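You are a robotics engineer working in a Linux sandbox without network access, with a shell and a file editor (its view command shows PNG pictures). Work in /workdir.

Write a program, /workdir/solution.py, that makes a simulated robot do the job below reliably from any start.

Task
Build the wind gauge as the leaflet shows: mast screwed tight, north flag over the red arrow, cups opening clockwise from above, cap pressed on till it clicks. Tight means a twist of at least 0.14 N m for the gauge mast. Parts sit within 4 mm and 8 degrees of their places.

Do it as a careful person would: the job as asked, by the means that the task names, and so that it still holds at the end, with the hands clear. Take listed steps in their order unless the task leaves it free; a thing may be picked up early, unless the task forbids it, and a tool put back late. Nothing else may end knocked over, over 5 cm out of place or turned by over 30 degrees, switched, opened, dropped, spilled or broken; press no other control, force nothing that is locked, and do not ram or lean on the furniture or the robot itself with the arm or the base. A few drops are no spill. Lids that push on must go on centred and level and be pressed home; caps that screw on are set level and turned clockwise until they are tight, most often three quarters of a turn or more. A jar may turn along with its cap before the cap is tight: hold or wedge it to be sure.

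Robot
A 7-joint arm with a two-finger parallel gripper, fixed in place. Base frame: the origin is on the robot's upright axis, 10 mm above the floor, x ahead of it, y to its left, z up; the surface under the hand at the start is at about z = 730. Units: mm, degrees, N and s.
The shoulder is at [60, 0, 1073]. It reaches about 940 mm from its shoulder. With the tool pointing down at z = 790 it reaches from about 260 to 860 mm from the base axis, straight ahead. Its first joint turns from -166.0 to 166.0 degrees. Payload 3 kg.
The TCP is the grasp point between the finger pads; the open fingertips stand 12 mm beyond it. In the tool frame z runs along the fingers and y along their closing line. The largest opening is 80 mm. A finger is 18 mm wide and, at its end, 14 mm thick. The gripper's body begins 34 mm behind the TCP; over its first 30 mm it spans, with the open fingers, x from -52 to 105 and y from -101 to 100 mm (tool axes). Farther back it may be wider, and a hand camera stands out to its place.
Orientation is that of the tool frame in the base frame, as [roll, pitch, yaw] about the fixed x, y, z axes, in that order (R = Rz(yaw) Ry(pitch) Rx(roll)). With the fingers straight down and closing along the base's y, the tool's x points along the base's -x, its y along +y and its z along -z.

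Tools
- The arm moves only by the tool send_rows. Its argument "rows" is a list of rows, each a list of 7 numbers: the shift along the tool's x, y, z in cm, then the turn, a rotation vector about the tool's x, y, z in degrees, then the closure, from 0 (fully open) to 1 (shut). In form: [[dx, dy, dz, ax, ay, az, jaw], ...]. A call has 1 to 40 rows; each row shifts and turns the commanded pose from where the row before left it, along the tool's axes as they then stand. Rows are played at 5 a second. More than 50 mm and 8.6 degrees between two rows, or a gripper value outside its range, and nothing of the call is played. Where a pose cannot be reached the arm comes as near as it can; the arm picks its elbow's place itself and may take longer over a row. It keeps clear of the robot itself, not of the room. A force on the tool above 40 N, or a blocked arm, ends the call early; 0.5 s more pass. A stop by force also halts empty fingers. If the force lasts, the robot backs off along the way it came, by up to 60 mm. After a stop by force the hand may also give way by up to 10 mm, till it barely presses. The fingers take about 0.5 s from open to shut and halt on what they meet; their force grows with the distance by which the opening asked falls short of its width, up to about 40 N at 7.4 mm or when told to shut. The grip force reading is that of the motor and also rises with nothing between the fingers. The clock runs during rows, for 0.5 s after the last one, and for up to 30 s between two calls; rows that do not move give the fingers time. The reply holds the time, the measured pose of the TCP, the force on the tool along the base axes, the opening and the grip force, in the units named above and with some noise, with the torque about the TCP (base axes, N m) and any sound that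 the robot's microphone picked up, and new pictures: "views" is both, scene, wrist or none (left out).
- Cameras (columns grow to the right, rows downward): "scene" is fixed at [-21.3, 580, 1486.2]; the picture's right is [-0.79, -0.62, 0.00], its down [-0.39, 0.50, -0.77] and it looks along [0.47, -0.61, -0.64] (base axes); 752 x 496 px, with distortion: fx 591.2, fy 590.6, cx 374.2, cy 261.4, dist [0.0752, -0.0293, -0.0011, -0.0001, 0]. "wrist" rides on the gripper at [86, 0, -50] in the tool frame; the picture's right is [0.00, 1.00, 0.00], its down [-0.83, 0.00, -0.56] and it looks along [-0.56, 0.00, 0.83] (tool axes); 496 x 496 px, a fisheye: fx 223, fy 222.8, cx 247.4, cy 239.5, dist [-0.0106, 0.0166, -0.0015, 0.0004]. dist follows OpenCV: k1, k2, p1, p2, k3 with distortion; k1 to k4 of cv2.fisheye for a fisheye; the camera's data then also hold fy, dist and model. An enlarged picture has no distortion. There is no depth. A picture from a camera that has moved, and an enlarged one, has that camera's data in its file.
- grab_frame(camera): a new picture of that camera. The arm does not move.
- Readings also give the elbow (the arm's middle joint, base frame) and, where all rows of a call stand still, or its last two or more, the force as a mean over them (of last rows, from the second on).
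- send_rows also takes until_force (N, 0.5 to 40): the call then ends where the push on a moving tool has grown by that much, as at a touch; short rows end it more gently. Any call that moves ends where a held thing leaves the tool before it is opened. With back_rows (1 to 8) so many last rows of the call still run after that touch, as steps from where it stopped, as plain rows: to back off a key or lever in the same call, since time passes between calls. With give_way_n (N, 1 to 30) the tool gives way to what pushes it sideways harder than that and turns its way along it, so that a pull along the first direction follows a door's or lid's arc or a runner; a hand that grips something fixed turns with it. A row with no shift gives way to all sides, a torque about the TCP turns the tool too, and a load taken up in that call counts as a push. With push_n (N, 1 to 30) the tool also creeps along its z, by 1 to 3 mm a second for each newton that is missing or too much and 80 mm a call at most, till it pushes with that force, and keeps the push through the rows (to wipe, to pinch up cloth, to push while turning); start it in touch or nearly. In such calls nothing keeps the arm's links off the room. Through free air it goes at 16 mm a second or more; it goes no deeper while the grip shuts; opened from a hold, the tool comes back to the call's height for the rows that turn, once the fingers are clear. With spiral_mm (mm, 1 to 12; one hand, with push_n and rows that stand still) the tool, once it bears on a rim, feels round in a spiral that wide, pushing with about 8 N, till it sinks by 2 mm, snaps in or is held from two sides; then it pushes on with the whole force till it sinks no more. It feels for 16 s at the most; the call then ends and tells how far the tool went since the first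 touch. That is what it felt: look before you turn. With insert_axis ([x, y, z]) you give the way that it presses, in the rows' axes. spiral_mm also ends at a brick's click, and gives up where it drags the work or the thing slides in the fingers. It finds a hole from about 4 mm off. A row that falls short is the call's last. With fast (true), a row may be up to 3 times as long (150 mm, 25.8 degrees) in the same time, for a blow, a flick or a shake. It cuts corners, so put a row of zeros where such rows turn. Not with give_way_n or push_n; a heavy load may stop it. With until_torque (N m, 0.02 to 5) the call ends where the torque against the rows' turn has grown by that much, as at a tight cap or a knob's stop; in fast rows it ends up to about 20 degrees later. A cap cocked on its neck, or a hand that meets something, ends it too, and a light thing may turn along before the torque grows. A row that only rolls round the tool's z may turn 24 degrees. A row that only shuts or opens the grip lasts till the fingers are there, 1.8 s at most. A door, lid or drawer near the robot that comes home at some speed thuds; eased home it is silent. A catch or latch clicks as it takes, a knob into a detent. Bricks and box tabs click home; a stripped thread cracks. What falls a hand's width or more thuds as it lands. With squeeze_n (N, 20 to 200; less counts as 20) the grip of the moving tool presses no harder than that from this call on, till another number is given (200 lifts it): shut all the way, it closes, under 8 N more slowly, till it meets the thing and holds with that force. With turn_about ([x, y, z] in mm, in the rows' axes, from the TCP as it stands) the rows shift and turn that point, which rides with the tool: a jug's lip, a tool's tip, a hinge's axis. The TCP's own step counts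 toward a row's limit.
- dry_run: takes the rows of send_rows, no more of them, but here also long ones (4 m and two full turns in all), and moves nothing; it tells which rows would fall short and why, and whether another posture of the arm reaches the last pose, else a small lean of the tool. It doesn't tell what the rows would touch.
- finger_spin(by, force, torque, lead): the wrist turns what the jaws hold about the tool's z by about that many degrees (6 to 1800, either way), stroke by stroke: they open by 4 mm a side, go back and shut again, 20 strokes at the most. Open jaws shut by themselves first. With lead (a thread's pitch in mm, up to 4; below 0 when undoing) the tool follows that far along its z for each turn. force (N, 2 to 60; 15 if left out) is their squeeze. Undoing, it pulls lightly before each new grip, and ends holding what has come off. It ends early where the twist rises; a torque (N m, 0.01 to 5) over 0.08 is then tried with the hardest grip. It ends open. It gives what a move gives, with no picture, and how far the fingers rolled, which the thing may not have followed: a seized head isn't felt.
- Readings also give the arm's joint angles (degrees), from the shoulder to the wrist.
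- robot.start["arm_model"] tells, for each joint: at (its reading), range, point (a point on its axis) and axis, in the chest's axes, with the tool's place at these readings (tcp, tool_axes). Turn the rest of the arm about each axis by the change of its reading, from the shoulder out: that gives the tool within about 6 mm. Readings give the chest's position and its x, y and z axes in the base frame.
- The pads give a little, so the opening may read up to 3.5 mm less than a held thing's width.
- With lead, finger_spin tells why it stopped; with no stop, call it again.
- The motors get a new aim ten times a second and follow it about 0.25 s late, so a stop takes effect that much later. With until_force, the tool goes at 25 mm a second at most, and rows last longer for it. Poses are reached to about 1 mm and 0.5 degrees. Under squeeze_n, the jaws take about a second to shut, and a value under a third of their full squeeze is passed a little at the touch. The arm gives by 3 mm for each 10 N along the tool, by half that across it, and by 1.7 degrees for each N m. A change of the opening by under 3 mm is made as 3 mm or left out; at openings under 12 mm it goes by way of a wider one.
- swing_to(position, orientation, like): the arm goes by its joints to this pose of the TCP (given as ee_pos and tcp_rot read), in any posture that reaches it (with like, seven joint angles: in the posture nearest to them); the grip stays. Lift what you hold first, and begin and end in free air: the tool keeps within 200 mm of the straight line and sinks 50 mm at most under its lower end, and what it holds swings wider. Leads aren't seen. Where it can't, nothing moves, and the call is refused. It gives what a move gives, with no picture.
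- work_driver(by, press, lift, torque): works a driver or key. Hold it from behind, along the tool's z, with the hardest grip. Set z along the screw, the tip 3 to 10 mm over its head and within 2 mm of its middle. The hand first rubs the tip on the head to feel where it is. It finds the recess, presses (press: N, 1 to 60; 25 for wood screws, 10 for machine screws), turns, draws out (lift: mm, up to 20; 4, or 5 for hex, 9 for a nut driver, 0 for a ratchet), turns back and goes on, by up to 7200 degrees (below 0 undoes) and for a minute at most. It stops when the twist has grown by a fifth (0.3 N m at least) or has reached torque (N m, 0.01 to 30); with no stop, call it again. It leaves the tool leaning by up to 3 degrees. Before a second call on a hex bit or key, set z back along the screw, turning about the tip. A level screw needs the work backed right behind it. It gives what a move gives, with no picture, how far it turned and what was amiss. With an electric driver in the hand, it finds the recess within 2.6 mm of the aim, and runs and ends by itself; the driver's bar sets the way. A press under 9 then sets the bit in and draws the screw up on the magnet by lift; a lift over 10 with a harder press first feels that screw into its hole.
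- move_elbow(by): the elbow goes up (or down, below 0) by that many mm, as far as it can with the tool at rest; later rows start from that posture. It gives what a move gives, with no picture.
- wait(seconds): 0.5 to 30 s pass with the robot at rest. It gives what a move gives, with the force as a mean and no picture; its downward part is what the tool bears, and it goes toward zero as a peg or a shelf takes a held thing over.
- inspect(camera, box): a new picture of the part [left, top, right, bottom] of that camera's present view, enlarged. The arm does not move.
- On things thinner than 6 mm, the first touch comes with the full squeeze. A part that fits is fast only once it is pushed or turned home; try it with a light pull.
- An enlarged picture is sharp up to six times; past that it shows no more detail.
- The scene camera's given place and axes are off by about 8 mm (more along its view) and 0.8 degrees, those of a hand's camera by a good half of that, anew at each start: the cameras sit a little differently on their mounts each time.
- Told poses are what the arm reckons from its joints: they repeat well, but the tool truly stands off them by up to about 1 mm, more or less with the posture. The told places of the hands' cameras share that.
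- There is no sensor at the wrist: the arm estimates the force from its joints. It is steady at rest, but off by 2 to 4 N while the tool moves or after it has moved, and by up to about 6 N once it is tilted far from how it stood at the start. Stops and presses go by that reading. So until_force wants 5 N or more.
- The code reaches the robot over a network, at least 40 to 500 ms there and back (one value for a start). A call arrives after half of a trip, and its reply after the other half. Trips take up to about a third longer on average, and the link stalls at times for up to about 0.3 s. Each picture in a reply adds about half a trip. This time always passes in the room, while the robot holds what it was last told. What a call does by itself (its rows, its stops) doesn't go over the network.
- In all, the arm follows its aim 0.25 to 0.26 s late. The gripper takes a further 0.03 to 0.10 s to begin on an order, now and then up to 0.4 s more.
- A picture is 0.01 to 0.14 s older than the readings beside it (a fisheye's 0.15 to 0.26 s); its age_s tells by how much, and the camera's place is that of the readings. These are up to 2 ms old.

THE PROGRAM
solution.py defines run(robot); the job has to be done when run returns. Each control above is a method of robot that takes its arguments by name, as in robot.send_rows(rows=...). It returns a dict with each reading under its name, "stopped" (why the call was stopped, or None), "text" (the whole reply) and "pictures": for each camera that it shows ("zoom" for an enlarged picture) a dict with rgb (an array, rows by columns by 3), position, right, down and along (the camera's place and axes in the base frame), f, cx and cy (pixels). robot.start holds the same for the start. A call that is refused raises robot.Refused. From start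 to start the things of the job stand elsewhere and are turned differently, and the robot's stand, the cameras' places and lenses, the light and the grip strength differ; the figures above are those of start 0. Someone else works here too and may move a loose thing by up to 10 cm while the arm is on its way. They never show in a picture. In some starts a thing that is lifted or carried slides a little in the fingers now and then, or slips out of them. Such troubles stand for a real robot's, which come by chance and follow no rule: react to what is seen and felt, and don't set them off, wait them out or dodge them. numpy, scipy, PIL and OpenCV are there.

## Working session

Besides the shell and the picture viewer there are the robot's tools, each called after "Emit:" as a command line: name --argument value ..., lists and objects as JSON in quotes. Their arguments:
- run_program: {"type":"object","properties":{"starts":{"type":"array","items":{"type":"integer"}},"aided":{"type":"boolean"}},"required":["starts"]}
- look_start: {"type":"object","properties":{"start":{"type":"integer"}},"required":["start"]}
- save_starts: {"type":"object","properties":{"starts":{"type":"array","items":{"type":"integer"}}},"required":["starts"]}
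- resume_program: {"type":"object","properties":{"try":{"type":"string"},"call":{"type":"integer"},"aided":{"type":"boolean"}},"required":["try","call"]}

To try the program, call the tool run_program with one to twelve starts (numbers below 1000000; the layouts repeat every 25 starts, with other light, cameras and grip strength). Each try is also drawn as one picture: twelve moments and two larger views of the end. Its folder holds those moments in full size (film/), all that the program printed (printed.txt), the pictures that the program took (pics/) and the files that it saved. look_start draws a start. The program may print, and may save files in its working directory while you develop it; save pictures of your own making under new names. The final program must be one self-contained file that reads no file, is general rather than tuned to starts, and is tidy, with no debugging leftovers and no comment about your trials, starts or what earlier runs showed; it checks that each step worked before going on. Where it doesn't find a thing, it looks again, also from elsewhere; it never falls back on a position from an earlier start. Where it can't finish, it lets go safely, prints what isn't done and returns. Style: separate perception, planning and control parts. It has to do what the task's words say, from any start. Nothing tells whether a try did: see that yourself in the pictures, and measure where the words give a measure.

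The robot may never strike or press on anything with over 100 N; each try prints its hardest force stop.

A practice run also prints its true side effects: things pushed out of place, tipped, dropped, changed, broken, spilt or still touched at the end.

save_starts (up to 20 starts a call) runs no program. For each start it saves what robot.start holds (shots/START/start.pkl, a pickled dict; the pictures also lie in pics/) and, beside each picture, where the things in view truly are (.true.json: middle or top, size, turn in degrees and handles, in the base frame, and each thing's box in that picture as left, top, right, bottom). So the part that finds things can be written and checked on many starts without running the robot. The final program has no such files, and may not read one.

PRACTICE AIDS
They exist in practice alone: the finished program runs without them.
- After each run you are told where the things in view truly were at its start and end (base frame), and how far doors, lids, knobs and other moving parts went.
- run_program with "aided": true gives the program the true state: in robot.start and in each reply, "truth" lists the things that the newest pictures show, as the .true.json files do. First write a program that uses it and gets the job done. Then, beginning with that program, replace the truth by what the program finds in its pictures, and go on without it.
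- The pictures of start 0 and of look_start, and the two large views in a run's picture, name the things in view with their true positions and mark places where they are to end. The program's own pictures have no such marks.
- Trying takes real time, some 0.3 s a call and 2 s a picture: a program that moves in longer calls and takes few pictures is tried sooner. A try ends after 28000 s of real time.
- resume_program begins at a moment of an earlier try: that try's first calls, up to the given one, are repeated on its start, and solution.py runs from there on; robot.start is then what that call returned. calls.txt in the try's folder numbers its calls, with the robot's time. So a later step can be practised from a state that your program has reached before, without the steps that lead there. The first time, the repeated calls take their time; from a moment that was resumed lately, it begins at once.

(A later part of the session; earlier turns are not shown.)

```bash
cd /workdir && cat src/54_handler.py src/60_job.py src/36_locate.py
```

```text
# =============================================================================
# Control: taking parts and putting them in place
# =============================================================================

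def centred(held, hold):
    """A part's pose in the hand once the closing pads have squared it up."""
    frame = held @ hold.frame
    normal = frame[:3, 1] * np.sign(frame[1, 1])
    squared = from_vector(np.r_[0, 0, 0, np.degrees(np.cross(normal, (0, 1, 0)))]) @ pose(axes=frame[:3, :3])
    return shift(frame[0, 3], 0, frame[2, 3]) @ squared @ inverse(hold.frame)


class Prober:
    """Chooses where to feel for a seat's mouth, from a belief about how far it lies from where it is seen."""
    OFFSETS = np.array(list(itertools.product(np.linspace(-4.5, 4.5, 31), repeat=2)))

    def __init__(self):
        self.belief = (2 + np.sum(self.OFFSETS ** 2, axis=1)) ** -2

    def _chances(self, spots):
        """For each spot and each offset of the mouth, how likely a push at that spot goes in."""
        return np.clip(1.8 - cdist(spots, self.OFFSETS, "chebyshev"), 0, 0.9)

    def aim(self):
        return self.OFFSETS[np.argmax(self._chances(self.OFFSETS) @ self.belief)]

    def note_miss(self, spot):
        self.belief = self.belief * (1 - self._chances([spot])[0])


class Handler:
    """The hand's skills."""
    MOST_PROBES = 11
    # By so many degrees the hand can turn about the mast, with its camera between two arms of the cross.
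    STROKE = 28

    def __init__(self, mover, scout, planner):
        self.mover, self.scout, self.planner = mover, scout, planner
        self.arm, self.world = mover.arm, scout.world
        self.grip = self.taken_from = None

    @property
    def held_pose(self):
        return self.arm.tool @ self.mover.held

    @property
    def held_tip(self):
        """The point of the held part that goes into its seat first."""
        return apply(self.held_pose, (0, 0, self.mover.part.kind.shape.low[2]))

    def carry_out(self, transfer):
        self.pick(transfer)
        if transfer.goal.seat:
            self.insert(seat_goals(transfer.part.kind, [transfer.goal.seat]))
        else:
            self.park(parking_goals([transfer.goal.pose]))

    @contextlib.contextmanager
    def _attempt_at(self, tool):
        """After a setback at this pose of the tool, plans prefer other poses."""
        try:
            yield
        except Setback:
            self.planner.shunned.append(tool)
            raise

    def pick(self, transfer):
        """Takes the part and lifts it clear."""
        arm, part, grip = self.arm, transfer.part, transfer.grip
        with self._attempt_at(part.pose @ grip.tool):
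            arm.set_opening(grip.opening)
            self.mover.hover(transfer.way_in)
            self.scout.sight_from_above(part, (part.pose @ grip.tool)[:3, 3])
            self._lower_onto(part, part.pose @ grip.tool)
            arm.set_opening(0, grip.hold.squeeze)
            log("shut", arm.opening, grip.hold.width, to_vector(inverse(part.pose @ grip.tool) @ arm.tool))  # dev
            self.grip, self.taken_from, arm.sounds = grip, part.pose, ""
            if not self._holds():
                arm.set_opening(grip.opening)
                raise Setback(f"the jaws missed the {part.kind.name}")
            self.mover.part, self.mover.held = part, centred(inverse(arm.tool) @ part.pose, grip.hold)
            part.pose = part.seat = None
            if arm.nudge(30 * UP, force=15):
                raise Setback(f"the {part.kind.name} has not come up with the hand")
            self.check_hold()

    def _lower_onto(self, part, tool):
        """Lowers the open hand to the grip; where the fingertips have to go down to the tray, until they touch it."""
        arm, out = self.arm, way_out(tool)
        is_low = Load(arm.opening).clearance(self.world.obstacles((part,)), shift(*-2 * out) @ tool, 1.0) < 0
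        if not arm.feel(shift(*5 * out) @ tool):
            arm.nudge(tool[:3, 3] - 2.5 * is_low * out - arm.tool[:3, 3], speed=6, force=6)
        if (arm.tool[:3, 3] - tool[:3, 3]) @ out > 3:
            raise Setback(f"the fingers met something above the {part.kind.name}")

    def _holds(self):
        hold = self.grip.hold
        return max(0 if hold.is_rough else hold.width - 4, 0.6) < self.arm.opening < hold.width + 2.5

    def check_hold(self):
        """Measures how the part lies in the hand, and returns the view in which it did."""
        arm, kind = self.arm, self.mover.part.kind
        arm.settle()
        if not self._holds():
            raise Setback(f"the {kind.name} has slipped")
        if self.grip.hold.is_rough:
            return None
        view = self.scout.picture(0.7 * self.held_pose[:3, 3] + 0.3 * arm.tool[:3, 3], 35 + 0.45 * np.linalg.norm(self.mover.held[:3, 3]))
        score, held = locate_held(kind, self.mover.held, arm.tool, view)
        show("held " + kind.name, [view], kind.shape, arm.tool @ held, score, to_vector(held @ inverse(self.mover.held)), arm.opening)  # dev
        if score < LIKELY - 0.1:
            raise Setback(f"the {kind.name} has turned in the fingers")
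        self.mover.held = held
        return view

    def carry(self, goals):
        """Brings the held part over one of the goals, and returns that goal."""
        part = self.mover.part
        transfers = self.planner.placements(part, [replace(self.grip, tool=inverse(self.mover.held))], goals, margin=-1.0)
        for transfer in transfers[:10]:
            way = self.planner.way_to_place(transfer)
            if way:
                with contextlib.suppress(NoWay), self._attempt_at(way.poses[-1]):
                    self.mover.hover(way)
                    return transfer.goal
        self.planner.shunned.append(self.taken_from @ self.grip.tool)
        raise Setback(f"the {part.kind.name} can't be brought to its place in this grip")

    def release(self):
        """Opens the jaws and draws the fingers off the part."""
        self.mover.part.pose = self.held_pose
        self.mover.part = self.mover.held = None
        self.arm.set_opening(max(release_opening(self.grip.hold), self.arm.opening + 6))
        self.arm.nudge(25 * way_out(self.arm.tool), force=12)

    def park(self, goals):
        """Lays the held part down on the tray."""
        goal = self.carry(goals)
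        self.arm.nudge(goal.pose[:3, 3] - UP - self.held_pose[:3, 3], speed=12, force=6)
        self.release()

    def insert(self, goals):
        """Puts the held part into its seat, probing round the mouth where it doesn't go in at once."""
        part, goal, prober = self.mover.part, self.carry(goals), Prober()
        seat, depth = goal.seat, goal.lift - HEADROOM
        place = inverse(seat.pose) @ goal.pose
        with self._attempt_at(goal.pose @ inverse(self.mover.held)):
            for _ in range(self.MOST_PROBES):
                self.scout.sight_carrier(seat.carrier, self.check_hold())
                if gap(goal.pose, seat.pose @ place)[0] > 8:
                    goal = self.carry([replace(goal, pose=seat.pose @ place)])
                    self.scout.sight_carrier(seat.carrier, self.check_hold())
                mouth = seat.pose @ shift(*prober.aim(), depth) @ place
                if self._is_caught(seat, depth, self._enter(mouth, depth)):
                    break
                prober.note_miss(apply(inverse(seat.pose), self.held_tip)[:2])
                self.arm.nudge(UP * (mouth[2, 3] + HEADROOM - 2 - self.held_pose[2, 3]), force=15)
            else:
                raise Setback(f"the {part.kind.name} doesn't find its way in")
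            self._slide_down(mouth @ shift(z=-depth), beyond=4 * (depth > seat.depth - 0.1))
        self.release()
        part.pose, part.seat = seat.pose @ shift(z=seat.proud), seat

    def _enter(self, mouth, depth):
        """Lines the part up at the pose in which it meets the seat's mouth, and pushes; returns how far it went past it."""
        arm, kind = self.arm, self.mover.part.kind
        push = depth - 0.5 if kind.has_tenon else min(depth, 7)

        def way_to(height):
            return apply(mouth, (0, 0, height + kind.shape.low[2])) - self.held_tip

        if gap(mouth, self.held_pose)[1] > 0.8 and arm.feel(mouth @ shift(z=HEADROOM - 3) @ inverse(self.mover.held), speed=12):
            return 0.0
        for height in (6, 3):
            arm.nudge(way_to(height), speed=12)
        log("align", -way_to(0), gap(mouth, self.held_pose)[1], arm.force)  # dev
        arm.nudge(way_to(1) * (0.7, 0.7, 1), -(1 + push) * mouth[:3, 2], speed=5, force=7)
        log("enter", -way_to(0), arm.force, arm.stopped)  # dev
        return way_to(0)[2]

    def _is_caught(self, seat, depth, sunk):
        """Whether the held part, which has sunk so far past the seat's mouth, is inside it.

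        An arm that spins on the mast tips or turns aside under a tenon that misses its slot, so there it takes more proof.
        """
        if seat.carrier.kind not in SPINNERS:
            return sunk > min(depth / 2, 4.5)
        if sunk < 9:
            return False
        self.scout.sight_carrier(seat.carrier, self.check_hold())
        return np.linalg.norm(apply(inverse(seat.pose), self.held_tip)[:2]) < 4

    def _slide_down(self, target, beyond):
        """Lowers the part along what guides it, easing off any push from the side."""
        arm, axis = self.arm, target[:3, 2]

        def left():
            return (self.held_pose[:3, 3] - target[:3, 3]) @ axis

        for force in (10, 10, 20):
            stopped = False
            while left() > 5 and not stopped:
                ease = 0.1 * arm.force * (1, 1, 0) * (np.linalg.norm(arm.force[:2]) > 3)
                stopped = arm.nudge(ease - axis * min(left() - 3, 25), speed=20, force=force)
                log("down", (self.held_pose - target)[:3, 3], arm.force, arm.stopped)  # dev
            if left() <= 5:
                arm.nudge(-axis * (left() + beyond), speed=6, force=force)
                log("home", (self.held_pose - target)[:3, 3], arm.force, arm.stopped)  # dev
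            if left() < 2.5 or not self._holds():
                return
        raise Setback(f"the {self.mover.part.kind.name} sticks on its way down")

    def let_go(self):
        """After a setback: lays down what the hand still holds, or notes where it was lost."""
        arm, part = self.arm, self.mover.part
        if part is None:
            return
        arm.set_opening(0, self.grip.hold.squeeze)
        if arm.opening > 0.6:
            with contextlib.suppress(Setback):
                turns = [*self.planner.tray_rests(part.kind), pose(axes=self.taken_from[:3, :3])]
                poses = [T for rest in turns for T in self.planner.parking_poses(part, rest)] + [self.taken_from]
                return self.park(parking_goals(poses, np.linspace(0, 6, len(poses))))
        below = np.r_[self.held_pose[:2, 3], self.world.tray[2, 3]]
        self.release()
        part.pose = set_down(part.kind.shape, part.kind.rests[0], below)

    def _reach_for(self, ways, opening):
        """Brings the empty hand along the first of the ways up to its last leg, and returns the pose at its end."""
        for way in itertools.islice(ways, 5):
            with contextlib.suppress(NoWay):
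                self.arm.set_opening(opening)
                self.mover.hover(way)
                return way.poses[-1]
        raise NoWay("the hand has no way to the mast")

    def screw_tight(self, mast):
        """Spins the mast down its thread by the rod, then tightens it by the foot, where the pads have more leverage."""
        is_snug = self._spin_down(mast)
        mast.pose = mast.seat.pose
        self.scout.measure_carrier(mast.seat.carrier)
        if not is_snug and not (self.scout.measure(mast) and mast.seat.misfit(mast)[1] < 1.5):
            raise Setback("the mast doesn't go down its thread")
        self._tighten(mast)

    def _spin_down(self, mast):
        """Turns the rod clockwise; tells whether the end of the thread was felt twice running. A weak grip may slip before."""
        arm, stops = self.arm, 0
        tool = self._reach_for(self.planner.ways_from_above(mast.seat.pose @ shift(z=MAST_LENGTH - 12), 20), 20)
        with self._attempt_at(tool):
            self._lower_onto(mast, tool)
        for angle in (540, 540, 420, 150, 90, 90):
            arm.spin(by=angle, force=60, lead=THREAD_PITCH, torque=SNUG_TWIST)
            log("spin", arm.text.split("fingers rolled")[1], (arm.tool - tool)[:3, 3], angle_between(arm.tool[:3, 2], -UP))  # dev
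            stops = stops + 1 if "torque asked" in (arm.stopped or "") else 0
            if stops == 2:
                break
            drift = inverse(tool) @ arm.tool
            arm.feel(tool @ shift(z=drift[2, 3]) @ turn("z", heading(drift[:3, 0])))
        arm.nudge(35 * UP)
        return stops == 2

    def _tighten(self, mast):
        """Turns the foot clockwise in strokes that each go far past tight, so that the pads slip on it like a clutch."""
        arm, foot = self.arm, mast.seat.pose @ shift(z=MAST_FOOT - 12)
        tool = self._reach_for(self.planner.ways_from_aside(foot, 30, self.STROKE), 30)
        with self._attempt_at(tool):
            self._lower_onto(mast, tool)
            for _ in range(4):
                arm.set_opening(0, TIGHTENING_SQUEEZE)
                arm.settle()
                step = to_vector(inverse(arm.tool) @ foot @ turn("z", -1) @ inverse(foot) @ arm.tool)
                has_turned = 16 < arm.opening < 22 and not arm.play([step] * self.STROKE, until_force=15)
                log("stroke", has_turned, arm.opening, arm.force, arm.text.split("gripper_force")[1][:7], angle_between(arm.tool[:3, 2], -UP))  # dev
                arm.set_opening(30)
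                if not has_turned or arm.feel(tool):
                    raise Setback("the hand can't turn the mast's foot")

    def press_home(self, cap):
        """Presses on the cap with the shut fingers, ever harder, until it clicks."""
        arm = self.arm

        def has_clicked():
            return "snap" in arm.sounds or "click" in arm.sounds

        top = cap.seat.pose @ shift(z=cap.seat.misfit(cap)[1] + CAP_HEIGHT)
        tool = self._reach_for(self.planner.ways_from_above(top @ shift(z=FINGERTIP + 2), 0), 0)
        for force in (18, 27, 34):
            arm.nudge(tool[:3, 3] - 25 * UP - arm.tool[:3, 3], speed=5, force=force)
            log("press", (arm.tool - tool)[:3, 3], arm.sounds)  # dev
            if has_clicked():
                break
        arm.nudge(25 * UP)
        if not has_clicked():
            raise Setback("the cap doesn't click")
        cap.pose = cap.seat.pose


# =============================================================================
# The job
# =============================================================================

class Job:
    MOST_MOVES = 12

    def __init__(self, robot):
        arm = Arm(robot)
        cameras, kinematics = Cameras(robot, arm), Kinematics(robot.start)
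        self.world = World(find_base(arm, cameras, kinematics))
        router = Router(kinematics, self.world)
        self.mover, self.planner = Mover(arm, router), Planner(router)
        self.assembly = Assembly(self.planner)
        self.scout = Scout(self.mover, cameras)
        self.handler = Handler(self.mover, self.scout, self.planner)

    def persist(self, step, tries):
        """Repeats a step until it tells that it is done; tells whether it did."""
        for _ in range(tries):
            try:
                if step():
                    return True
            except Setback as setback:
                print(f"Setback: {setback}.")
                self.handler.let_go()
        return False

    def get_bearings(self):
        self.scout.measure_base()
        self.scout.measure_leaflet()
        for part in self.scout.survey():
            with contextlib.suppress(Setback):
                self.scout.pin_down(part)
        dump(self.world, self.planner)  # dev
        return True

    def carry_out(self, transfer):
        log("PLAN", describe(transfer))  # dev
        if transfer.goal.seat:
            self.scout.measure_carrier(transfer.goal.seat.carrier)
        self.handler.carry_out(transfer)

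    def set_aside(self, part):
        self.scout.pin_down(part)
        transfer = self.assembly.aside(part)
        if transfer:
            self.carry_out(transfer)
        return True

    def advance(self, part, seats):
        """Makes the next move on a measured part's way to one of the seats."""
        dump(self.world, self.planner)  # dev
        measured = [part]
        while (transfer := self.assembly.next_transfer(part, seats)) and transfer.part not in measured:
            self.scout.pin_down(transfer.part)
            measured.append(transfer.part)
        if transfer is None:
            self.scout.look_around(part.middle)
            self.assembly.cleared.clear()
            raise Setback(f"the hand has no way to take the {part.kind.name}")
        self.carry_out(transfer)
        self.assembly.cleared.add((transfer.part, part))

    def stand_up(self, flag):
        """Works toward having the flag stand in a holder; tells whether it does."""
        self.scout.pin_down(flag)
        if any(seat.holds(flag) for seat in self.assembly.racks + self.assembly.seats(flag)):
            return True
        self.advance(flag, self.assembly.free_racks(flag) or self.assembly.seats(flag))
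        return False

    def mount(self, part):
        """Works toward having the part fast in its seat; tells whether it is."""
        self.scout.pin_down(part)
        seats = self.assembly.seats(part)
        seat = next((seat for seat in seats if seat.holds(part, loosely=True)), None)
        if seat is None:
            self.advance(part, seats)
            return False
        if part.seat is not seat:
            part.pose, part.seat = seat.aligned(part), seat
        fasten = {MAST: self.handler.screw_tight, CAP: self.handler.press_home}.get(part.kind)
        if fasten:
            fasten(part)
            self.scout.measure_carrier(seat.carrier)
            self.scout.measure(part)
        part.mounted = seat.holds(part)
        log("MOUNTED", part.kind.name, part.mounted, seat.misfit(part))  # dev
        return part.mounted

    def assemble(self):
        """Takes the leaflet's steps that are still open, in their order; tells whether all are done."""
        last_flag = self.world.part(SOUTH)
        for part in [part for part in self.assembly.steps if not part.mounted]:
            if part.kind is NORTH and not last_flag.mounted:
                self.persist(functools.partial(self.stand_up, last_flag), self.MOST_MOVES)
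            if not self.persist(functools.partial(self.mount, part), self.MOST_MOVES):
                return False
        return True

    def inspect(self):
        """Looks whether the parts that stand in slots have stayed there; tells whether all have."""
        self.scout.measure(self.world.base)
        for carrier in map(self.world.part, (CROSS, BOOM, ROTOR)):
            self.scout.measure(carrier)
            for part in self.world.parts:
                if part.seat.carrier is carrier:
                    part.mounted = self.scout.is_seated(part)
                    log("FINAL", part.kind.name, part.mounted, part.seat.misfit(part))  # dev
        return all(part.mounted for part in self.world.parts)

    def build(self):
        if self.persist(self.get_bearings, 3):
            for part in self.assembly.hemmed_in():
                self.persist(functools.partial(self.set_aside, part), 4)
            self.persist(lambda: not self.assemble() or self.inspect(), 3)
        with contextlib.suppress(Setback):
            self.mover.withdraw()
        return [part.kind.name for part in self.assembly.steps if not part.mounted]


def run(robot):
    robot = Logged(robot)  # dev
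    try:
        missing = Job(robot).build()
    except Setback as setback:
        print(f"Not done: {setback}, so nothing is built.")
    else:
        print("Not done: " + ", ".join(missing) + "." if missing else "The wind gauge is built.")


LIKELY, SURE, CERTAIN = 0.3, 0.5, 0.57


def levelled(kind, T, views):
    """(Support, pose) with the part set flat, where it is nearly so and the views bear that out as well."""
    middle = apply(T, kind.shape.middle)
    views = showing(views, middle)[:3]
    score = support(kind.shape, T, views)
    if not kind.period and abs(T[2, 2]) < 0.7:
        T = T @ turn("z", heading(T[2, :2]) - 90)
    if kind.period == 180 and T[2, 1] < -0.5:
        T = T @ turn("z", 180)
    up = max((T[:3, :3] @ rest[2, :3] for rest in kind.rests + kind.falls), key=lambda v: v[2])
    tilt = angle_between(up, UP)
    stands_on_tenon = kind.has_tenon and T[2, 2] > 0.7
    if np.radians(tilt) * kind.shape.radius < 5 and not stands_on_tenon:
        flat = from_vector(np.r_[middle, unit(np.cross(up, UP)) * tilt]) @ shift(*-middle) @ T
        flat = fit_pose(kind.shape, flat, views, (2, 1.2, 0.7), LEVEL)
        flat_score = support(kind.shape, flat, views)
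        if flat_score > score - 0.03:
            return flat_score, flat
    return score, T


def homes(kind, base):
    """The poses in which the tray's fittings hold a part of this kind."""
    if kind is MAST:
        return [base @ MAST_RING]
    if kind in (TAIL, POINTER):
        return [base @ holder @ shift(z=ARM_HEIGHT) @ turn("z", yaw) for holder in HOLDERS for yaw in (0, 180)]
    return []


def polished(kind, T, views):
    """The best of the fits that begin a little off this pose."""
    middle = apply(T, kind.shape.middle)
    jolts = np.random.default_rng(0).normal(0, (2, 2, 4, 2, 2, 160 / kind.shape.radius), (10, 6))
    return max((refine(kind.shape, shift(*middle) @ from_vector(jolt) @ shift(*-middle) @ T, views) for jolt in jolts),
               key=lambda fit: fit[0])


def locate(kind, views, guesses, spots, reach, likelihood):
    """The best (support, pose) for a part: at one of the guessed poses, or else near one of the spots."""
    def guessed():
        tried = [refine(kind.shape, T, views) for T in guesses]
        return [right_side_up(fit, views) if kind is CUP else fit for fit in tried]

    def best_polished():
        return [polished(kind, T, views) for score, T in fits[:4] if score > LIKELY - 0.05]

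    fits = []
    for stage in (guessed, functools.partial(search, kind, views, spots, reach), best_polished,
                  functools.partial(search, kind, views, spots, reach, unusual=True), best_polished):
        weighed = [(score * likelihood(T), T) for score, T in stage()]
        fits = sorted(fits + [fit for fit in weighed if fit[0] > 0], key=lambda fit: -fit[0])
        if fits and fits[0][0] > CERTAIN:
            break
    return levelled(kind, fits[0][1], views) if fits else (0.0, None)


def locate_standing(kind, T, views):
    """The best (support, pose) for a thing that stands flat on the tray, near this pose."""
    template = Template(kind.shape)
    starts = [T] + [template.slid(T @ turn("z", yaw), view, 15)[1] for view in views for yaw in (-6, -3, 0, 3, 6)]
    poses = [fit_pose(kind.shape, P, views, (2.5, 1.5, 1.0, 0.7), (5, 5, 0.5, 0.01, 0.01, 3)) for P in starts]
    return max(((support(kind.shape, P, views), P) for P in poses), key=lambda fit: fit[0])


def locate_seated(kind, T, views, rises):
    """The best (support, pose) for a part that should sit at this pose. It may stand higher by a rise, or have spun."""
    freedom = (0.7, 0.7, 0.7, 2, 2, 10) if kind in SPINNERS else (1, 1, 1, 1, 1, 1.5)

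    def fitted(start):
        P = fit_pose(kind.shape, start, views, (3, 2, 1.2, 0.7), freedom, pose(start[:3, 3]))
        return support(kind.shape, P, views), P

    expected = fitted(T)
    if expected[0] > 0.7:
        return expected
    template = Template(kind.shape)
    starts = [T @ shift(z=rise) for rise in rises] + [template.slid(T, view, 5)[1] for view in views]
    if kind in SPINNERS:
        starts += [T @ turn("z", wrap(yaw, kind.period)) for yaw in range(0, kind.period, 4)]
    other = max(map(fitted, starts), key=lambda fit: fit[0], default=expected)
    return other if other[0] > max(1.1 * expected[0] + 0.05, LIKELY + 0.1) else expected


def locate_leaflet(view, base):
    """The pose of the leaflet, which stands behind the tray, or None."""
    template = Template(LEAFLET.shape)
    guesses = [template.slid(base @ shift(0, y, TABLE_LEVEL) @ turn("z", yaw), view, 70)
               for y in range(150, 300, 15) for yaw in range(-30, 31)]
    poses = [fit_pose(LEAFLET.shape, T, [view], (12, 8, 4, 2), (30, 30, 0.01, 0.01, 0.01, 10))
             for _, T in distinct(guesses, LEAFLET.shape, 8, 8)]
    T = max(poses, key=lambda P: edge_support(LEAFLET.shape, P, [view]))
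    return T if edge_support(LEAFLET.shape, T, [view]) > 0.4 else None


def locate_held(kind, held, tool, view):
    """The best (support, pose in the tool frame) for a held part, which may have slid or swung between the pads."""
    def fitted(T, reach, freedom):
        T = fit_pose(kind.shape, tool @ T, [view], (reach, 0.6 * reach, 0.7, 0.5), freedom, tool)
        return support(kind.shape, T, [view]), inverse(tool) @ T

    unmoved = fitted(held, 1.8, (0.7, 0.7, 0.7, 0.5, 0.5, 0.5))
    down = -tool[:3, :3].T @ way_out(tool)
    slips = itertools.product((0, 2, 5, 9, 14), (0, -4, 4, -10, 10, -18, 18, -30, 30)) if unmoved[0] < 0.8 else ()
    others = [fitted(shift(*down * slide) @ turn("y", swing) @ held, 3.0, (3, 0.7, 3, 2, 8, 5)) for slide, swing in slips]
    other = max(others, key=lambda fit: fit[0], default=unmoved)
    return other if other[0] > 1.1 * unmoved[0] + 0.05 else unmoved
```

```bash
cd /workdir && cat src/52_scout.py src/50_control.py
```

```text
# =============================================================================
# Control: looking for things
# =============================================================================

BENCH_LEVEL = 745.0
SPOT_SPACING = 50


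def grid_of_spots(half_length, half_width):
    return np.array([(x, y, 0) for x in range(-half_length, half_length + 1, SPOT_SPACING)
                     for y in range(-half_width, half_width + 1, SPOT_SPACING)])


def find_base(arm, cameras, kinematics):
    """The base's rough pose, from the scene camera or else from the wrist camera swept over the bench."""
    def views():
        yield cameras.scene()
        start = arm.joints
        for swing in (0, 30, 60, -30):
            posture = start + (swing, 0, 0, -15, 0, 15, 0)
            arm.swing(kinematics.tool_at(posture), posture)
            arm.settle()
            yield cameras.wrist(apply(arm.tool, (-50, 0, 330)), 300)
            yield cameras.scene()

    for view in views():
        fits = search(BASE, [view], red_spots(view, BENCH_LEVEL), 55)
        if fits and fits[0][0] > 0.45:
            return upright(fits[0][1])
    raise Setback("the base is nowhere to be seen")


class Scout:
    """Moves the wrist camera about and keeps the world up to date."""

    def __init__(self, mover, cameras):
        self.mover, self.cameras = mover, cameras
        self.arm, self.router, self.world = mover.arm, mover.router, mover.router.world
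        self.mistaken = []

    def picture(self, point, radius, without=()):
        """A view from where the hand is, in which the hand and the other known things are accounted for."""
        view = self.cameras.wrist(point, radius)
        view.blockers.append((hand_outline(round(self.arm.opening)), self.arm.tool))
        for shape, T in self.world.bodies(without):
            view.account_for(shape, T)
        return view

    def sights(self, point, pitch, bearing=0.0, loose=False):
        """Lines of sight near the one that leans by pitch, toward a bearing counted from the arm's; with their costs."""
        outward = heading(point - self.router.kinematics.shoulder)

        def sight(lean, way):
            return (turn("z", outward + way) @ turn("y", -lean))[:3, 2] * -1

        wanted = sight(pitch, bearing)
        others = [sight(lean, way) for lean in range(12, 65, 12) for way in range(0, 360, 30)]
        return [(s, angle_between(s, wanted) / 12) for s in [wanted] + others if loose or angle_between(s, wanted) < 35]

    def look(self, point, radius, distance, sights, without=()):
        """A view of the ball about the point along one of the sights, or None if the arm reaches none."""
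        self.mover.withdraw()
        for farther in (1, 1.2):
            postures = self.router.viewpoints(point, distance * farther, sights, self.cameras.mount, self.arm.joints, self.mover.load)
            for posture in itertools.islice(postures, 4):
                with contextlib.suppress(NoWay):
                    self.mover.travel(posture)
                    self.arm.settle()
                    return self.picture(point, radius, without)
        return None

    def views_of(self, part, T, pitch, radius, count, without=()):
        """Views of a part at this pose from well apart, in which little hides it."""
        shape = part.kind.shape
        point, marks = apply(T, shape.middle), apply(T, thinned(shape.skin, 30))
        others = [(other, inverse(P)) for other, P in self.world.bodies((part,))
                  if np.linalg.norm((apply(P, other.middle) - point)[:2]) < 250 and apply(P, other.corners)[:, 2].max() > point[2] + 8]

        def hidden_share(sight):
            hidden = [other.hides(apply(back, point - 300 * sight), apply(back, marks)) for other, back in others]
            return np.any(hidden, axis=0).mean()

        sights = [(s, abs(angle_between(s, -UP) - pitch) / 15 + 5 * hidden_share(s)) for s, _ in self.sights(point, pitch, loose=True)]
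        views = []
        for _ in range(count):
            view = self.look(point, radius, 290, sorted(sights, key=lambda s: s[1])[:36], (part, *without))
            if view is not None:
                views.append(view)
                sights = [(s, cost) for s, cost in sights if angle_between(s, point - view.eye) > 27]
        return views

    def measure_base(self):
        """Finds the base's exact pose and, with it, how the wrist camera truly sits."""
        point = apply(self.world.tray, (0, 0, 30))
        view = self.look(point, 150, 400, self.sights(point, 20))
        fits = search(BASE, [self._bare(view)], [self.world.tray[:3, 3]], 70) if view else []
        if not fits or fits[0][0] < LIKELY:
            raise Setback("the base is not where the first look showed it")
        self.world.lay_out(upright(fits[0][1]))
        point = apply(self.world.tray, (0, 0, 30))
        views = [self.look(point, 92, 300, self.sights(point, pitch, bearing))
                 for pitch, bearing in ((45, 0), (42, 70), (25, 140), (25, -140), (42, -70))]
        views = [self._bare(view) for view in views if view]
        result = calibrate(views, self.world.tray)
        if result is None:
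            raise Setback("the views of the base don't agree")
        self.cameras.error = result[0]
        self.world.lay_out(result[1])
        for view in views: view.camera = view.told @ result[0]  # dev
        show("base", views, BASE.shape, self.world.tray, to_vector(self.cameras.error))  # dev

    @staticmethod
    def _bare(view):
        """The view with only the hand accounted for."""
        del view.blockers[1:]
        return view

    def measure_leaflet(self):
        point = apply(self.world.tray, (0, 260, 100))
        view = self.look(point, 300, 480, self.sights(point, 45))
        self.world.leaflet = view and locate_leaflet(view, self.world.tray)
        show("leaflet", [view], LEAFLET.shape, self.world.leaflet)  # dev

    def _likelihood(self, part):
        """A function that tells how likely a pose is for the part.

        The part has to be on the bench, in nothing else and not where it was sought in vain; it is seldom far off the tray.
        """
        shape, others = part.kind.shape, self.world.bodies((part,))

        def likelihood(T):
            points, middle = apply(T, thinned(shape.skin, 100)), apply(T, shape.middle)
            lowest = apply(T, shape.corners)[:, 2].min() - self.world.tray[2, 3]
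            possible = (TABLE_LEVEL - 12 < lowest < 90
                        and all(np.mean(other.distance(apply(inverse(P), points)) < -1.5) < 0.3 for other, P in others)
                        and not any(kind is part.kind and np.linalg.norm(spot - middle) < 15 for kind, spot in self.mistaken))
            off_tray = GROUND[0].distance(apply(inverse(self.world.tray), [middle]) * (1, 1, 0))[0]
            return possible * np.clip(1.1 - off_tray / 400, 0.75, 1)

        return likelihood

    def _take_stock(self, parts, views, spots):
        """Finds the parts in wide views, one after the other; returns those whose places are in doubt."""
        last_poses = [[] if part.pose is None else [part.pose] for part in parts]
        for part in parts:
            part.pose = part.seat = None
        for view in views if self.world.leaflet is not None else ():
            view.account_for(LEAFLET.shape, self.world.leaflet)
        doubtful = []
        for part, last in zip(parts, last_poses):
            guesses = homes(part.kind, self.world.tray) + last
            score, T = locate(part.kind, views, guesses, spots, 0.72 * SPOT_SPACING, self._likelihood(part))
            log("stock", part.kind.name, round(score, 2), T)  # dev
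            if score > LIKELY:
                part.pose = T
                for view in views:
                    view.account_for(part.kind.shape, T)
            if score < CERTAIN + 0.04:
                doubtful.append(part)
        show_all("stock", views, self.world)  # dev
        return doubtful

    def survey(self, pitch=0):
        """Looks over the whole bench for all the loose parts; returns those whose places are in doubt."""
        loose = [part for part in self.world.parts if not part.mounted and part is not self.mover.part]
        points = apply(self.world.tray, [(x, -25, 10) for x in range(-380, 381, 190)])
        views = [self.look(point, 235, 430, self.sights(point, pitch), loose) for point in points[::-1]]
        spots = apply(self.world.tray, grid_of_spots(580, 225))
        return self._take_stock(loose, [view for view in views if view], spots)

    def look_around(self, point):
        """Looks for the loose parts near a point, and for those that are lost."""
        loose = [part for part in self.world.parts if not part.mounted and part is not self.mover.part
                 and (part.pose is None or np.linalg.norm((part.middle - point)[:2]) < 130)]
        point = np.r_[point[:2], self.world.tray[2, 3]]
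        view = self.look(point, 190, 400, self.sights(point, 0), loose)
        if view:
            self._take_stock(loose, [view], point + grid_of_spots(125, 125))

    def examine(self, part):
        """Measures a loose part from near by; tells whether it is where it was thought to be."""
        views = self.views_of(part, part.pose, 25, max(70, part.kind.shape.radius + 20), 2)
        spot = np.r_[part.middle[:2], self.world.tray[2, 3]]
        score, T = locate(part.kind, views, [part.pose], [spot], 30, self._likelihood(part))
        show("examine " + part.kind.name, views, part.kind.shape, T, score)  # dev
        part.pose = T if score > SURE - 0.08 else None
        return part.pose is not None

    def measure(self, part, least=LIKELY, pitch=40):
        """Measures a part that sits in a seat or carries one; tells whether it is there."""
        kind = part.kind
        views = self.views_of(part, part.pose, pitch, max(45, kind.shape.radius + 15), 2)
        if part.seat:
            score, T = locate_seated(kind, part.pose, views, np.r_[-3, 3:part.seat.depth:3])
        else:
            score, T = locate_standing(kind, part.pose, views)
        if not kind.period:
            T = T @ turn("z", heading((inverse(T) @ part.pose)[:3, 0]))
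        show("measure " + kind.name, views, kind.shape, T, score, to_vector(inverse(part.pose) @ T))  # dev
        if score > least:
            self.world.move(part, T)
        return score > least

    def measure_carrier(self, carrier):
        """Measures a carrier; where it isn't clearly seen, the base may have been moved with all that is on it."""
        if self.measure(carrier, SURE - 0.05):
            return
        base = self.world.base
        views = self.views_of(base, base.pose, 35, 190, 2, [part for part in self.world.parts if part.seat])
        fits = search(BASE, views, [base.pose[:3, 3]], 110)
        if fits and fits[0][0] > LIKELY and np.any(np.greater(gap(fits[0][1], base.pose), (8, 4))):
            self.world.move(base, upright(fits[0][1]))
        self.measure(base)
        if not self.measure(carrier, pitch=28):
            raise Setback(f"the {carrier.kind.name} is not where it was")

    def is_seated(self, part):
        """Whether a part sits in its seat. A look that says no is checked from elsewhere."""
        expected = part.pose
        for pitch in (40, 58):
            self.world.move(part, expected)
            if self.measure(part, pitch=pitch) and part.seat.holds(part, loosely=True):
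                return True
        return False

    def sight_from_above(self, part, point):
        """Corrects a part's pose by a look at the point where the hand is about to take it."""
        shape = part.kind.shape
        self.arm.settle()
        view = self.picture(point, min(shape.radius + 25, 60), (part,))
        T = fit_pose(shape, part.pose, [view], (3, 2, 1.2, 0.7), (2, 2, 0.3, 0.2, 0.2, 2))
        show("hover " + part.kind.name, [view], shape, T, support(shape, T, [view]), to_vector(inverse(part.pose) @ T))  # dev
        if support(shape, T, [view]) < LIKELY - 0.05:
            raise Setback(f"the {part.kind.name} is no longer where it lay")
        part.pose = T

    def sight_carrier(self, carrier, view):
        """Corrects a carrier's pose by the view from the hand's place over its seat."""
        kind = carrier.kind
        freedom = (0.5, 0.5, 0.2, 1, 1, 3) if kind in SPINNERS else (0.6, 0.6, 0.2, 0.01, 0.01, 0.3)

        def fitted(yaw):
            T = fit_pose(kind.shape, carrier.pose @ turn("z", yaw), views, (2.5, 1.5, 0.8, 0.5), freedom, pose(carrier.pose[:3, 3]))
            return support(kind.shape, T, views), T

        views = [view] + ([self.picture(carrier.pose[:3, 3], kind.shape.radius + 5)] if kind in SPINNERS else [])
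        for view in views:
            view.blockers = [(other, T) for other, T in view.blockers if T is not carrier.pose]
            view.blockers.append((self.mover.part.kind.shape, self.arm.tool @ self.mover.held))
        score, T = fitted(0)
        if score < SURE and kind in SPINNERS:
            other = max((fitted(wrap(yaw, kind.period)) for yaw in range(0, kind.period, 3)), key=lambda fit: fit[0])
            score, T = other if other[0] > score + 0.08 else (score, T)
        show("carrier " + kind.name, views, kind.shape, T, score, to_vector(inverse(carrier.pose) @ T))  # dev
        if score > LIKELY:
            self.world.move(carrier, T)

    def pin_down(self, part):
        """Makes sure of a part's pose. One that has left its seat unseen is sought there again the next time."""
        seat = part.seat
        if seat:
            self.measure_carrier(seat.carrier)
            if self.is_seated(part):
                return
        part.seat = None
        if not self._track_down(part):
            part.seat, part.pose = seat, seat and seat.pose
            raise Setback(f"the {part.kind.name} is nowhere to be seen")

    def _track_down(self, part):
        """Looks ever more widely for a loose part; tells whether it is found."""
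        last = None if part.pose is None else part.middle
        if last is not None and self.examine(part):
            return True
        searches = [functools.partial(self.look_around, last)] * (last is not None)
        for widen in searches + [self.survey, functools.partial(self.survey, 30)]:
            widen()
            if part.pose is not None:
                spot = part.middle
                if self.examine(part):
                    return True
                self.mistaken = [*self.mistaken[-8:], (part.kind, spot)]
        return False


# =============================================================================
# Control: the arm and the cameras
# =============================================================================

class Setback(Exception):
    """A step has not gone as planned."""


class NoWay(Setback):
    """The arm can't get to a pose."""


class Arm:
    """The robot's moves, in poses of the base frame, and its newest readings."""
    ROW_TIME, MOST_ROWS = 0.2, 40

    def __init__(self, robot):
        self.robot = robot
        self.sounds = ""
        self._read(robot.start)
        self.closure = self._closure(self.opening)

    def _read(self, reply):
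        self.tool = pose(reply["ee_pos"], Rotation.from_euler("xyz", reply["tcp_rot"], degrees=True).as_matrix())
        self.joints = np.array(reply["joint angles"], float)
        self.force = np.array(reply["force"], float)
        self.opening = reply["opening"]
        self.stopped = reply.get("stopped")
        self.text = reply.get("text", "")  # dev
        self.sounds += "".join(line for line in reply.get("text", "").splitlines() if line.startswith("heard"))

    @staticmethod
    def _closure(opening):
        return float(np.clip(1 - opening / 80, 0, 1))

    def play(self, rows, **options):
        """Plays rows of shifts in mm and turns; tells whether they were stopped."""
        rows = [[*(float(v) / 10 for v in row[:3]), *map(float, row[3:]), self.closure] for row in rows]
        for first in range(0, len(rows), self.MOST_ROWS):
            self._read(self.robot.send_rows(rows=rows[first:first + self.MOST_ROWS], **options))
            if self.stopped:
                break
        return bool(self.stopped)

    def glide(self, *targets, speed, **options):
        """Moves the tool along straight lines; tells whether it was stopped."""
        rows, here = [], self.tool
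        for target in targets:
            change = to_vector(inverse(here) @ target)
            count = int(max(np.linalg.norm(change[:3]) / (speed * self.ROW_TIME), np.linalg.norm(change[3:]) / 4)) + 1
            steps = [from_vector(change * k / count) for k in range(count + 1)]
            rows += [to_vector(inverse(a) @ b) for a, b in zip(steps, steps[1:])]
            here = target
        return self.play(rows, **options)

    def feel(self, *targets, speed=25, force=9):
        """Moves slowly until the tool meets something; tells whether it did."""
        return self.glide(*targets, speed=speed, until_force=force)

    def nudge(self, *vectors, **options):
        """Feels its way along the vectors, one after the other, without turning."""
        return self.feel(*(shift(*way) @ self.tool for way in np.cumsum(vectors, axis=0)), **options)

    def swing(self, tool, posture):
        angles = Rotation.from_matrix(tool[:3, :3]).as_euler("xyz", degrees=True)
        self._read(self.robot.swing_to(position=tool[:3, 3].tolist(), orientation=angles.tolist(), like=posture.tolist()))

    def set_opening(self, opening, squeeze=FULL_SQUEEZE):
        self.closure = self._closure(opening)
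        self.play([np.zeros(6)], squeeze_n=squeeze)

    def settle(self):
        self._read(self.robot.wait(seconds=0.5))

    def spin(self, **options):
        self._read(self.robot.finger_spin(**options))
        self.closure = self._closure(self.opening)


class Cameras:
    """Takes enlarged pictures."""

    def __init__(self, robot, arm):
        self.robot, self.arm = robot, arm
        self.lenses = robot.start["pictures"]
        self.told_mount = inverse(arm.tool) @ camera_pose(self.lenses["wrist"])
        self.error = np.eye(4)

    @property
    def mount(self):
        return self.told_mount @ self.error

    def scene(self):
        height, width = self.lenses["scene"]["rgb"].shape[:2]
        picture = self.robot.inspect(camera="scene", box=[0, 0, width, height])["pictures"]["zoom"]
        return View(picture, camera_pose(picture))

    def wrist(self, point, radius):
        """A view of the ball about the point."""
        lens = self.lenses["wrist"]
        centre = apply(inverse(self.arm.tool @ self.mount), point)
        right = unit(np.cross((0, 1, 0), centre))
        down = np.cross(unit(centre), right)
        pixels = lens_pixels(lens, centre + radius * np.array([right, -right, down, -down]))
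        size = np.array(lens["rgb"].shape[1::-1])
        window = np.r_[np.clip(pixels.min(axis=0), 0, size - 40), np.clip(pixels.max(axis=0), 40, size)]
        picture = self.robot.inspect(camera="wrist", box=window.round().astype(int).tolist())["pictures"]["zoom"]
        return View(picture, camera_pose(picture) @ self.error)


class Mover:
    """Carries out the router's ways, and keeps track of what the hand holds."""

    def __init__(self, arm, router):
        self.arm, self.router = arm, router
        self.part = self.held = None

    @property
    def load(self):
        return Load(self.arm.opening, self.part and self.part.kind.shape, self.held)

    def withdraw(self):
        """Brings the hand into free air."""
        gate = self.router.gate(self.arm.tool, self.arm.joints, self.load)
        for _ in range(8):
            if gate is not None:
                break
            self.arm.nudge(20 * way_out(self.arm.tool))
            gate = self.router.gate(self.arm.tool, self.arm.joints, self.load)
        else:
            raise Setback("there is no clear way out for the hand")
        if gap(gate[0], self.arm.tool)[0] > 10 and self.arm.glide(gate[0], speed=60):
            raise Setback("the hand met something on its way out")

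    def travel(self, posture):
        """Swings through free air to the posture."""
        self.withdraw()
        refused = 0
        while refused < 5:
            path = next(itertools.islice(self.router.swings(self.arm.joints, posture, self.load), refused, None), None)
            if path is None:
                break
            try:
                for stop in path:
                    self.arm.swing(self.router.kinematics.tool_at(stop), stop)
                    if self.arm.stopped:
                        raise Setback("a swing was stopped")
                return
            except self.arm.robot.Refused:
                refused += 1
        raise NoWay("the arm has no way to a pose")

    def hover(self, approach):
        """Goes along the approach up to its last leg."""
        self.travel(approach.posture)
        if self.arm.feel(approach.poses[1]):
            raise Setback("the hand met something on its way in")
```

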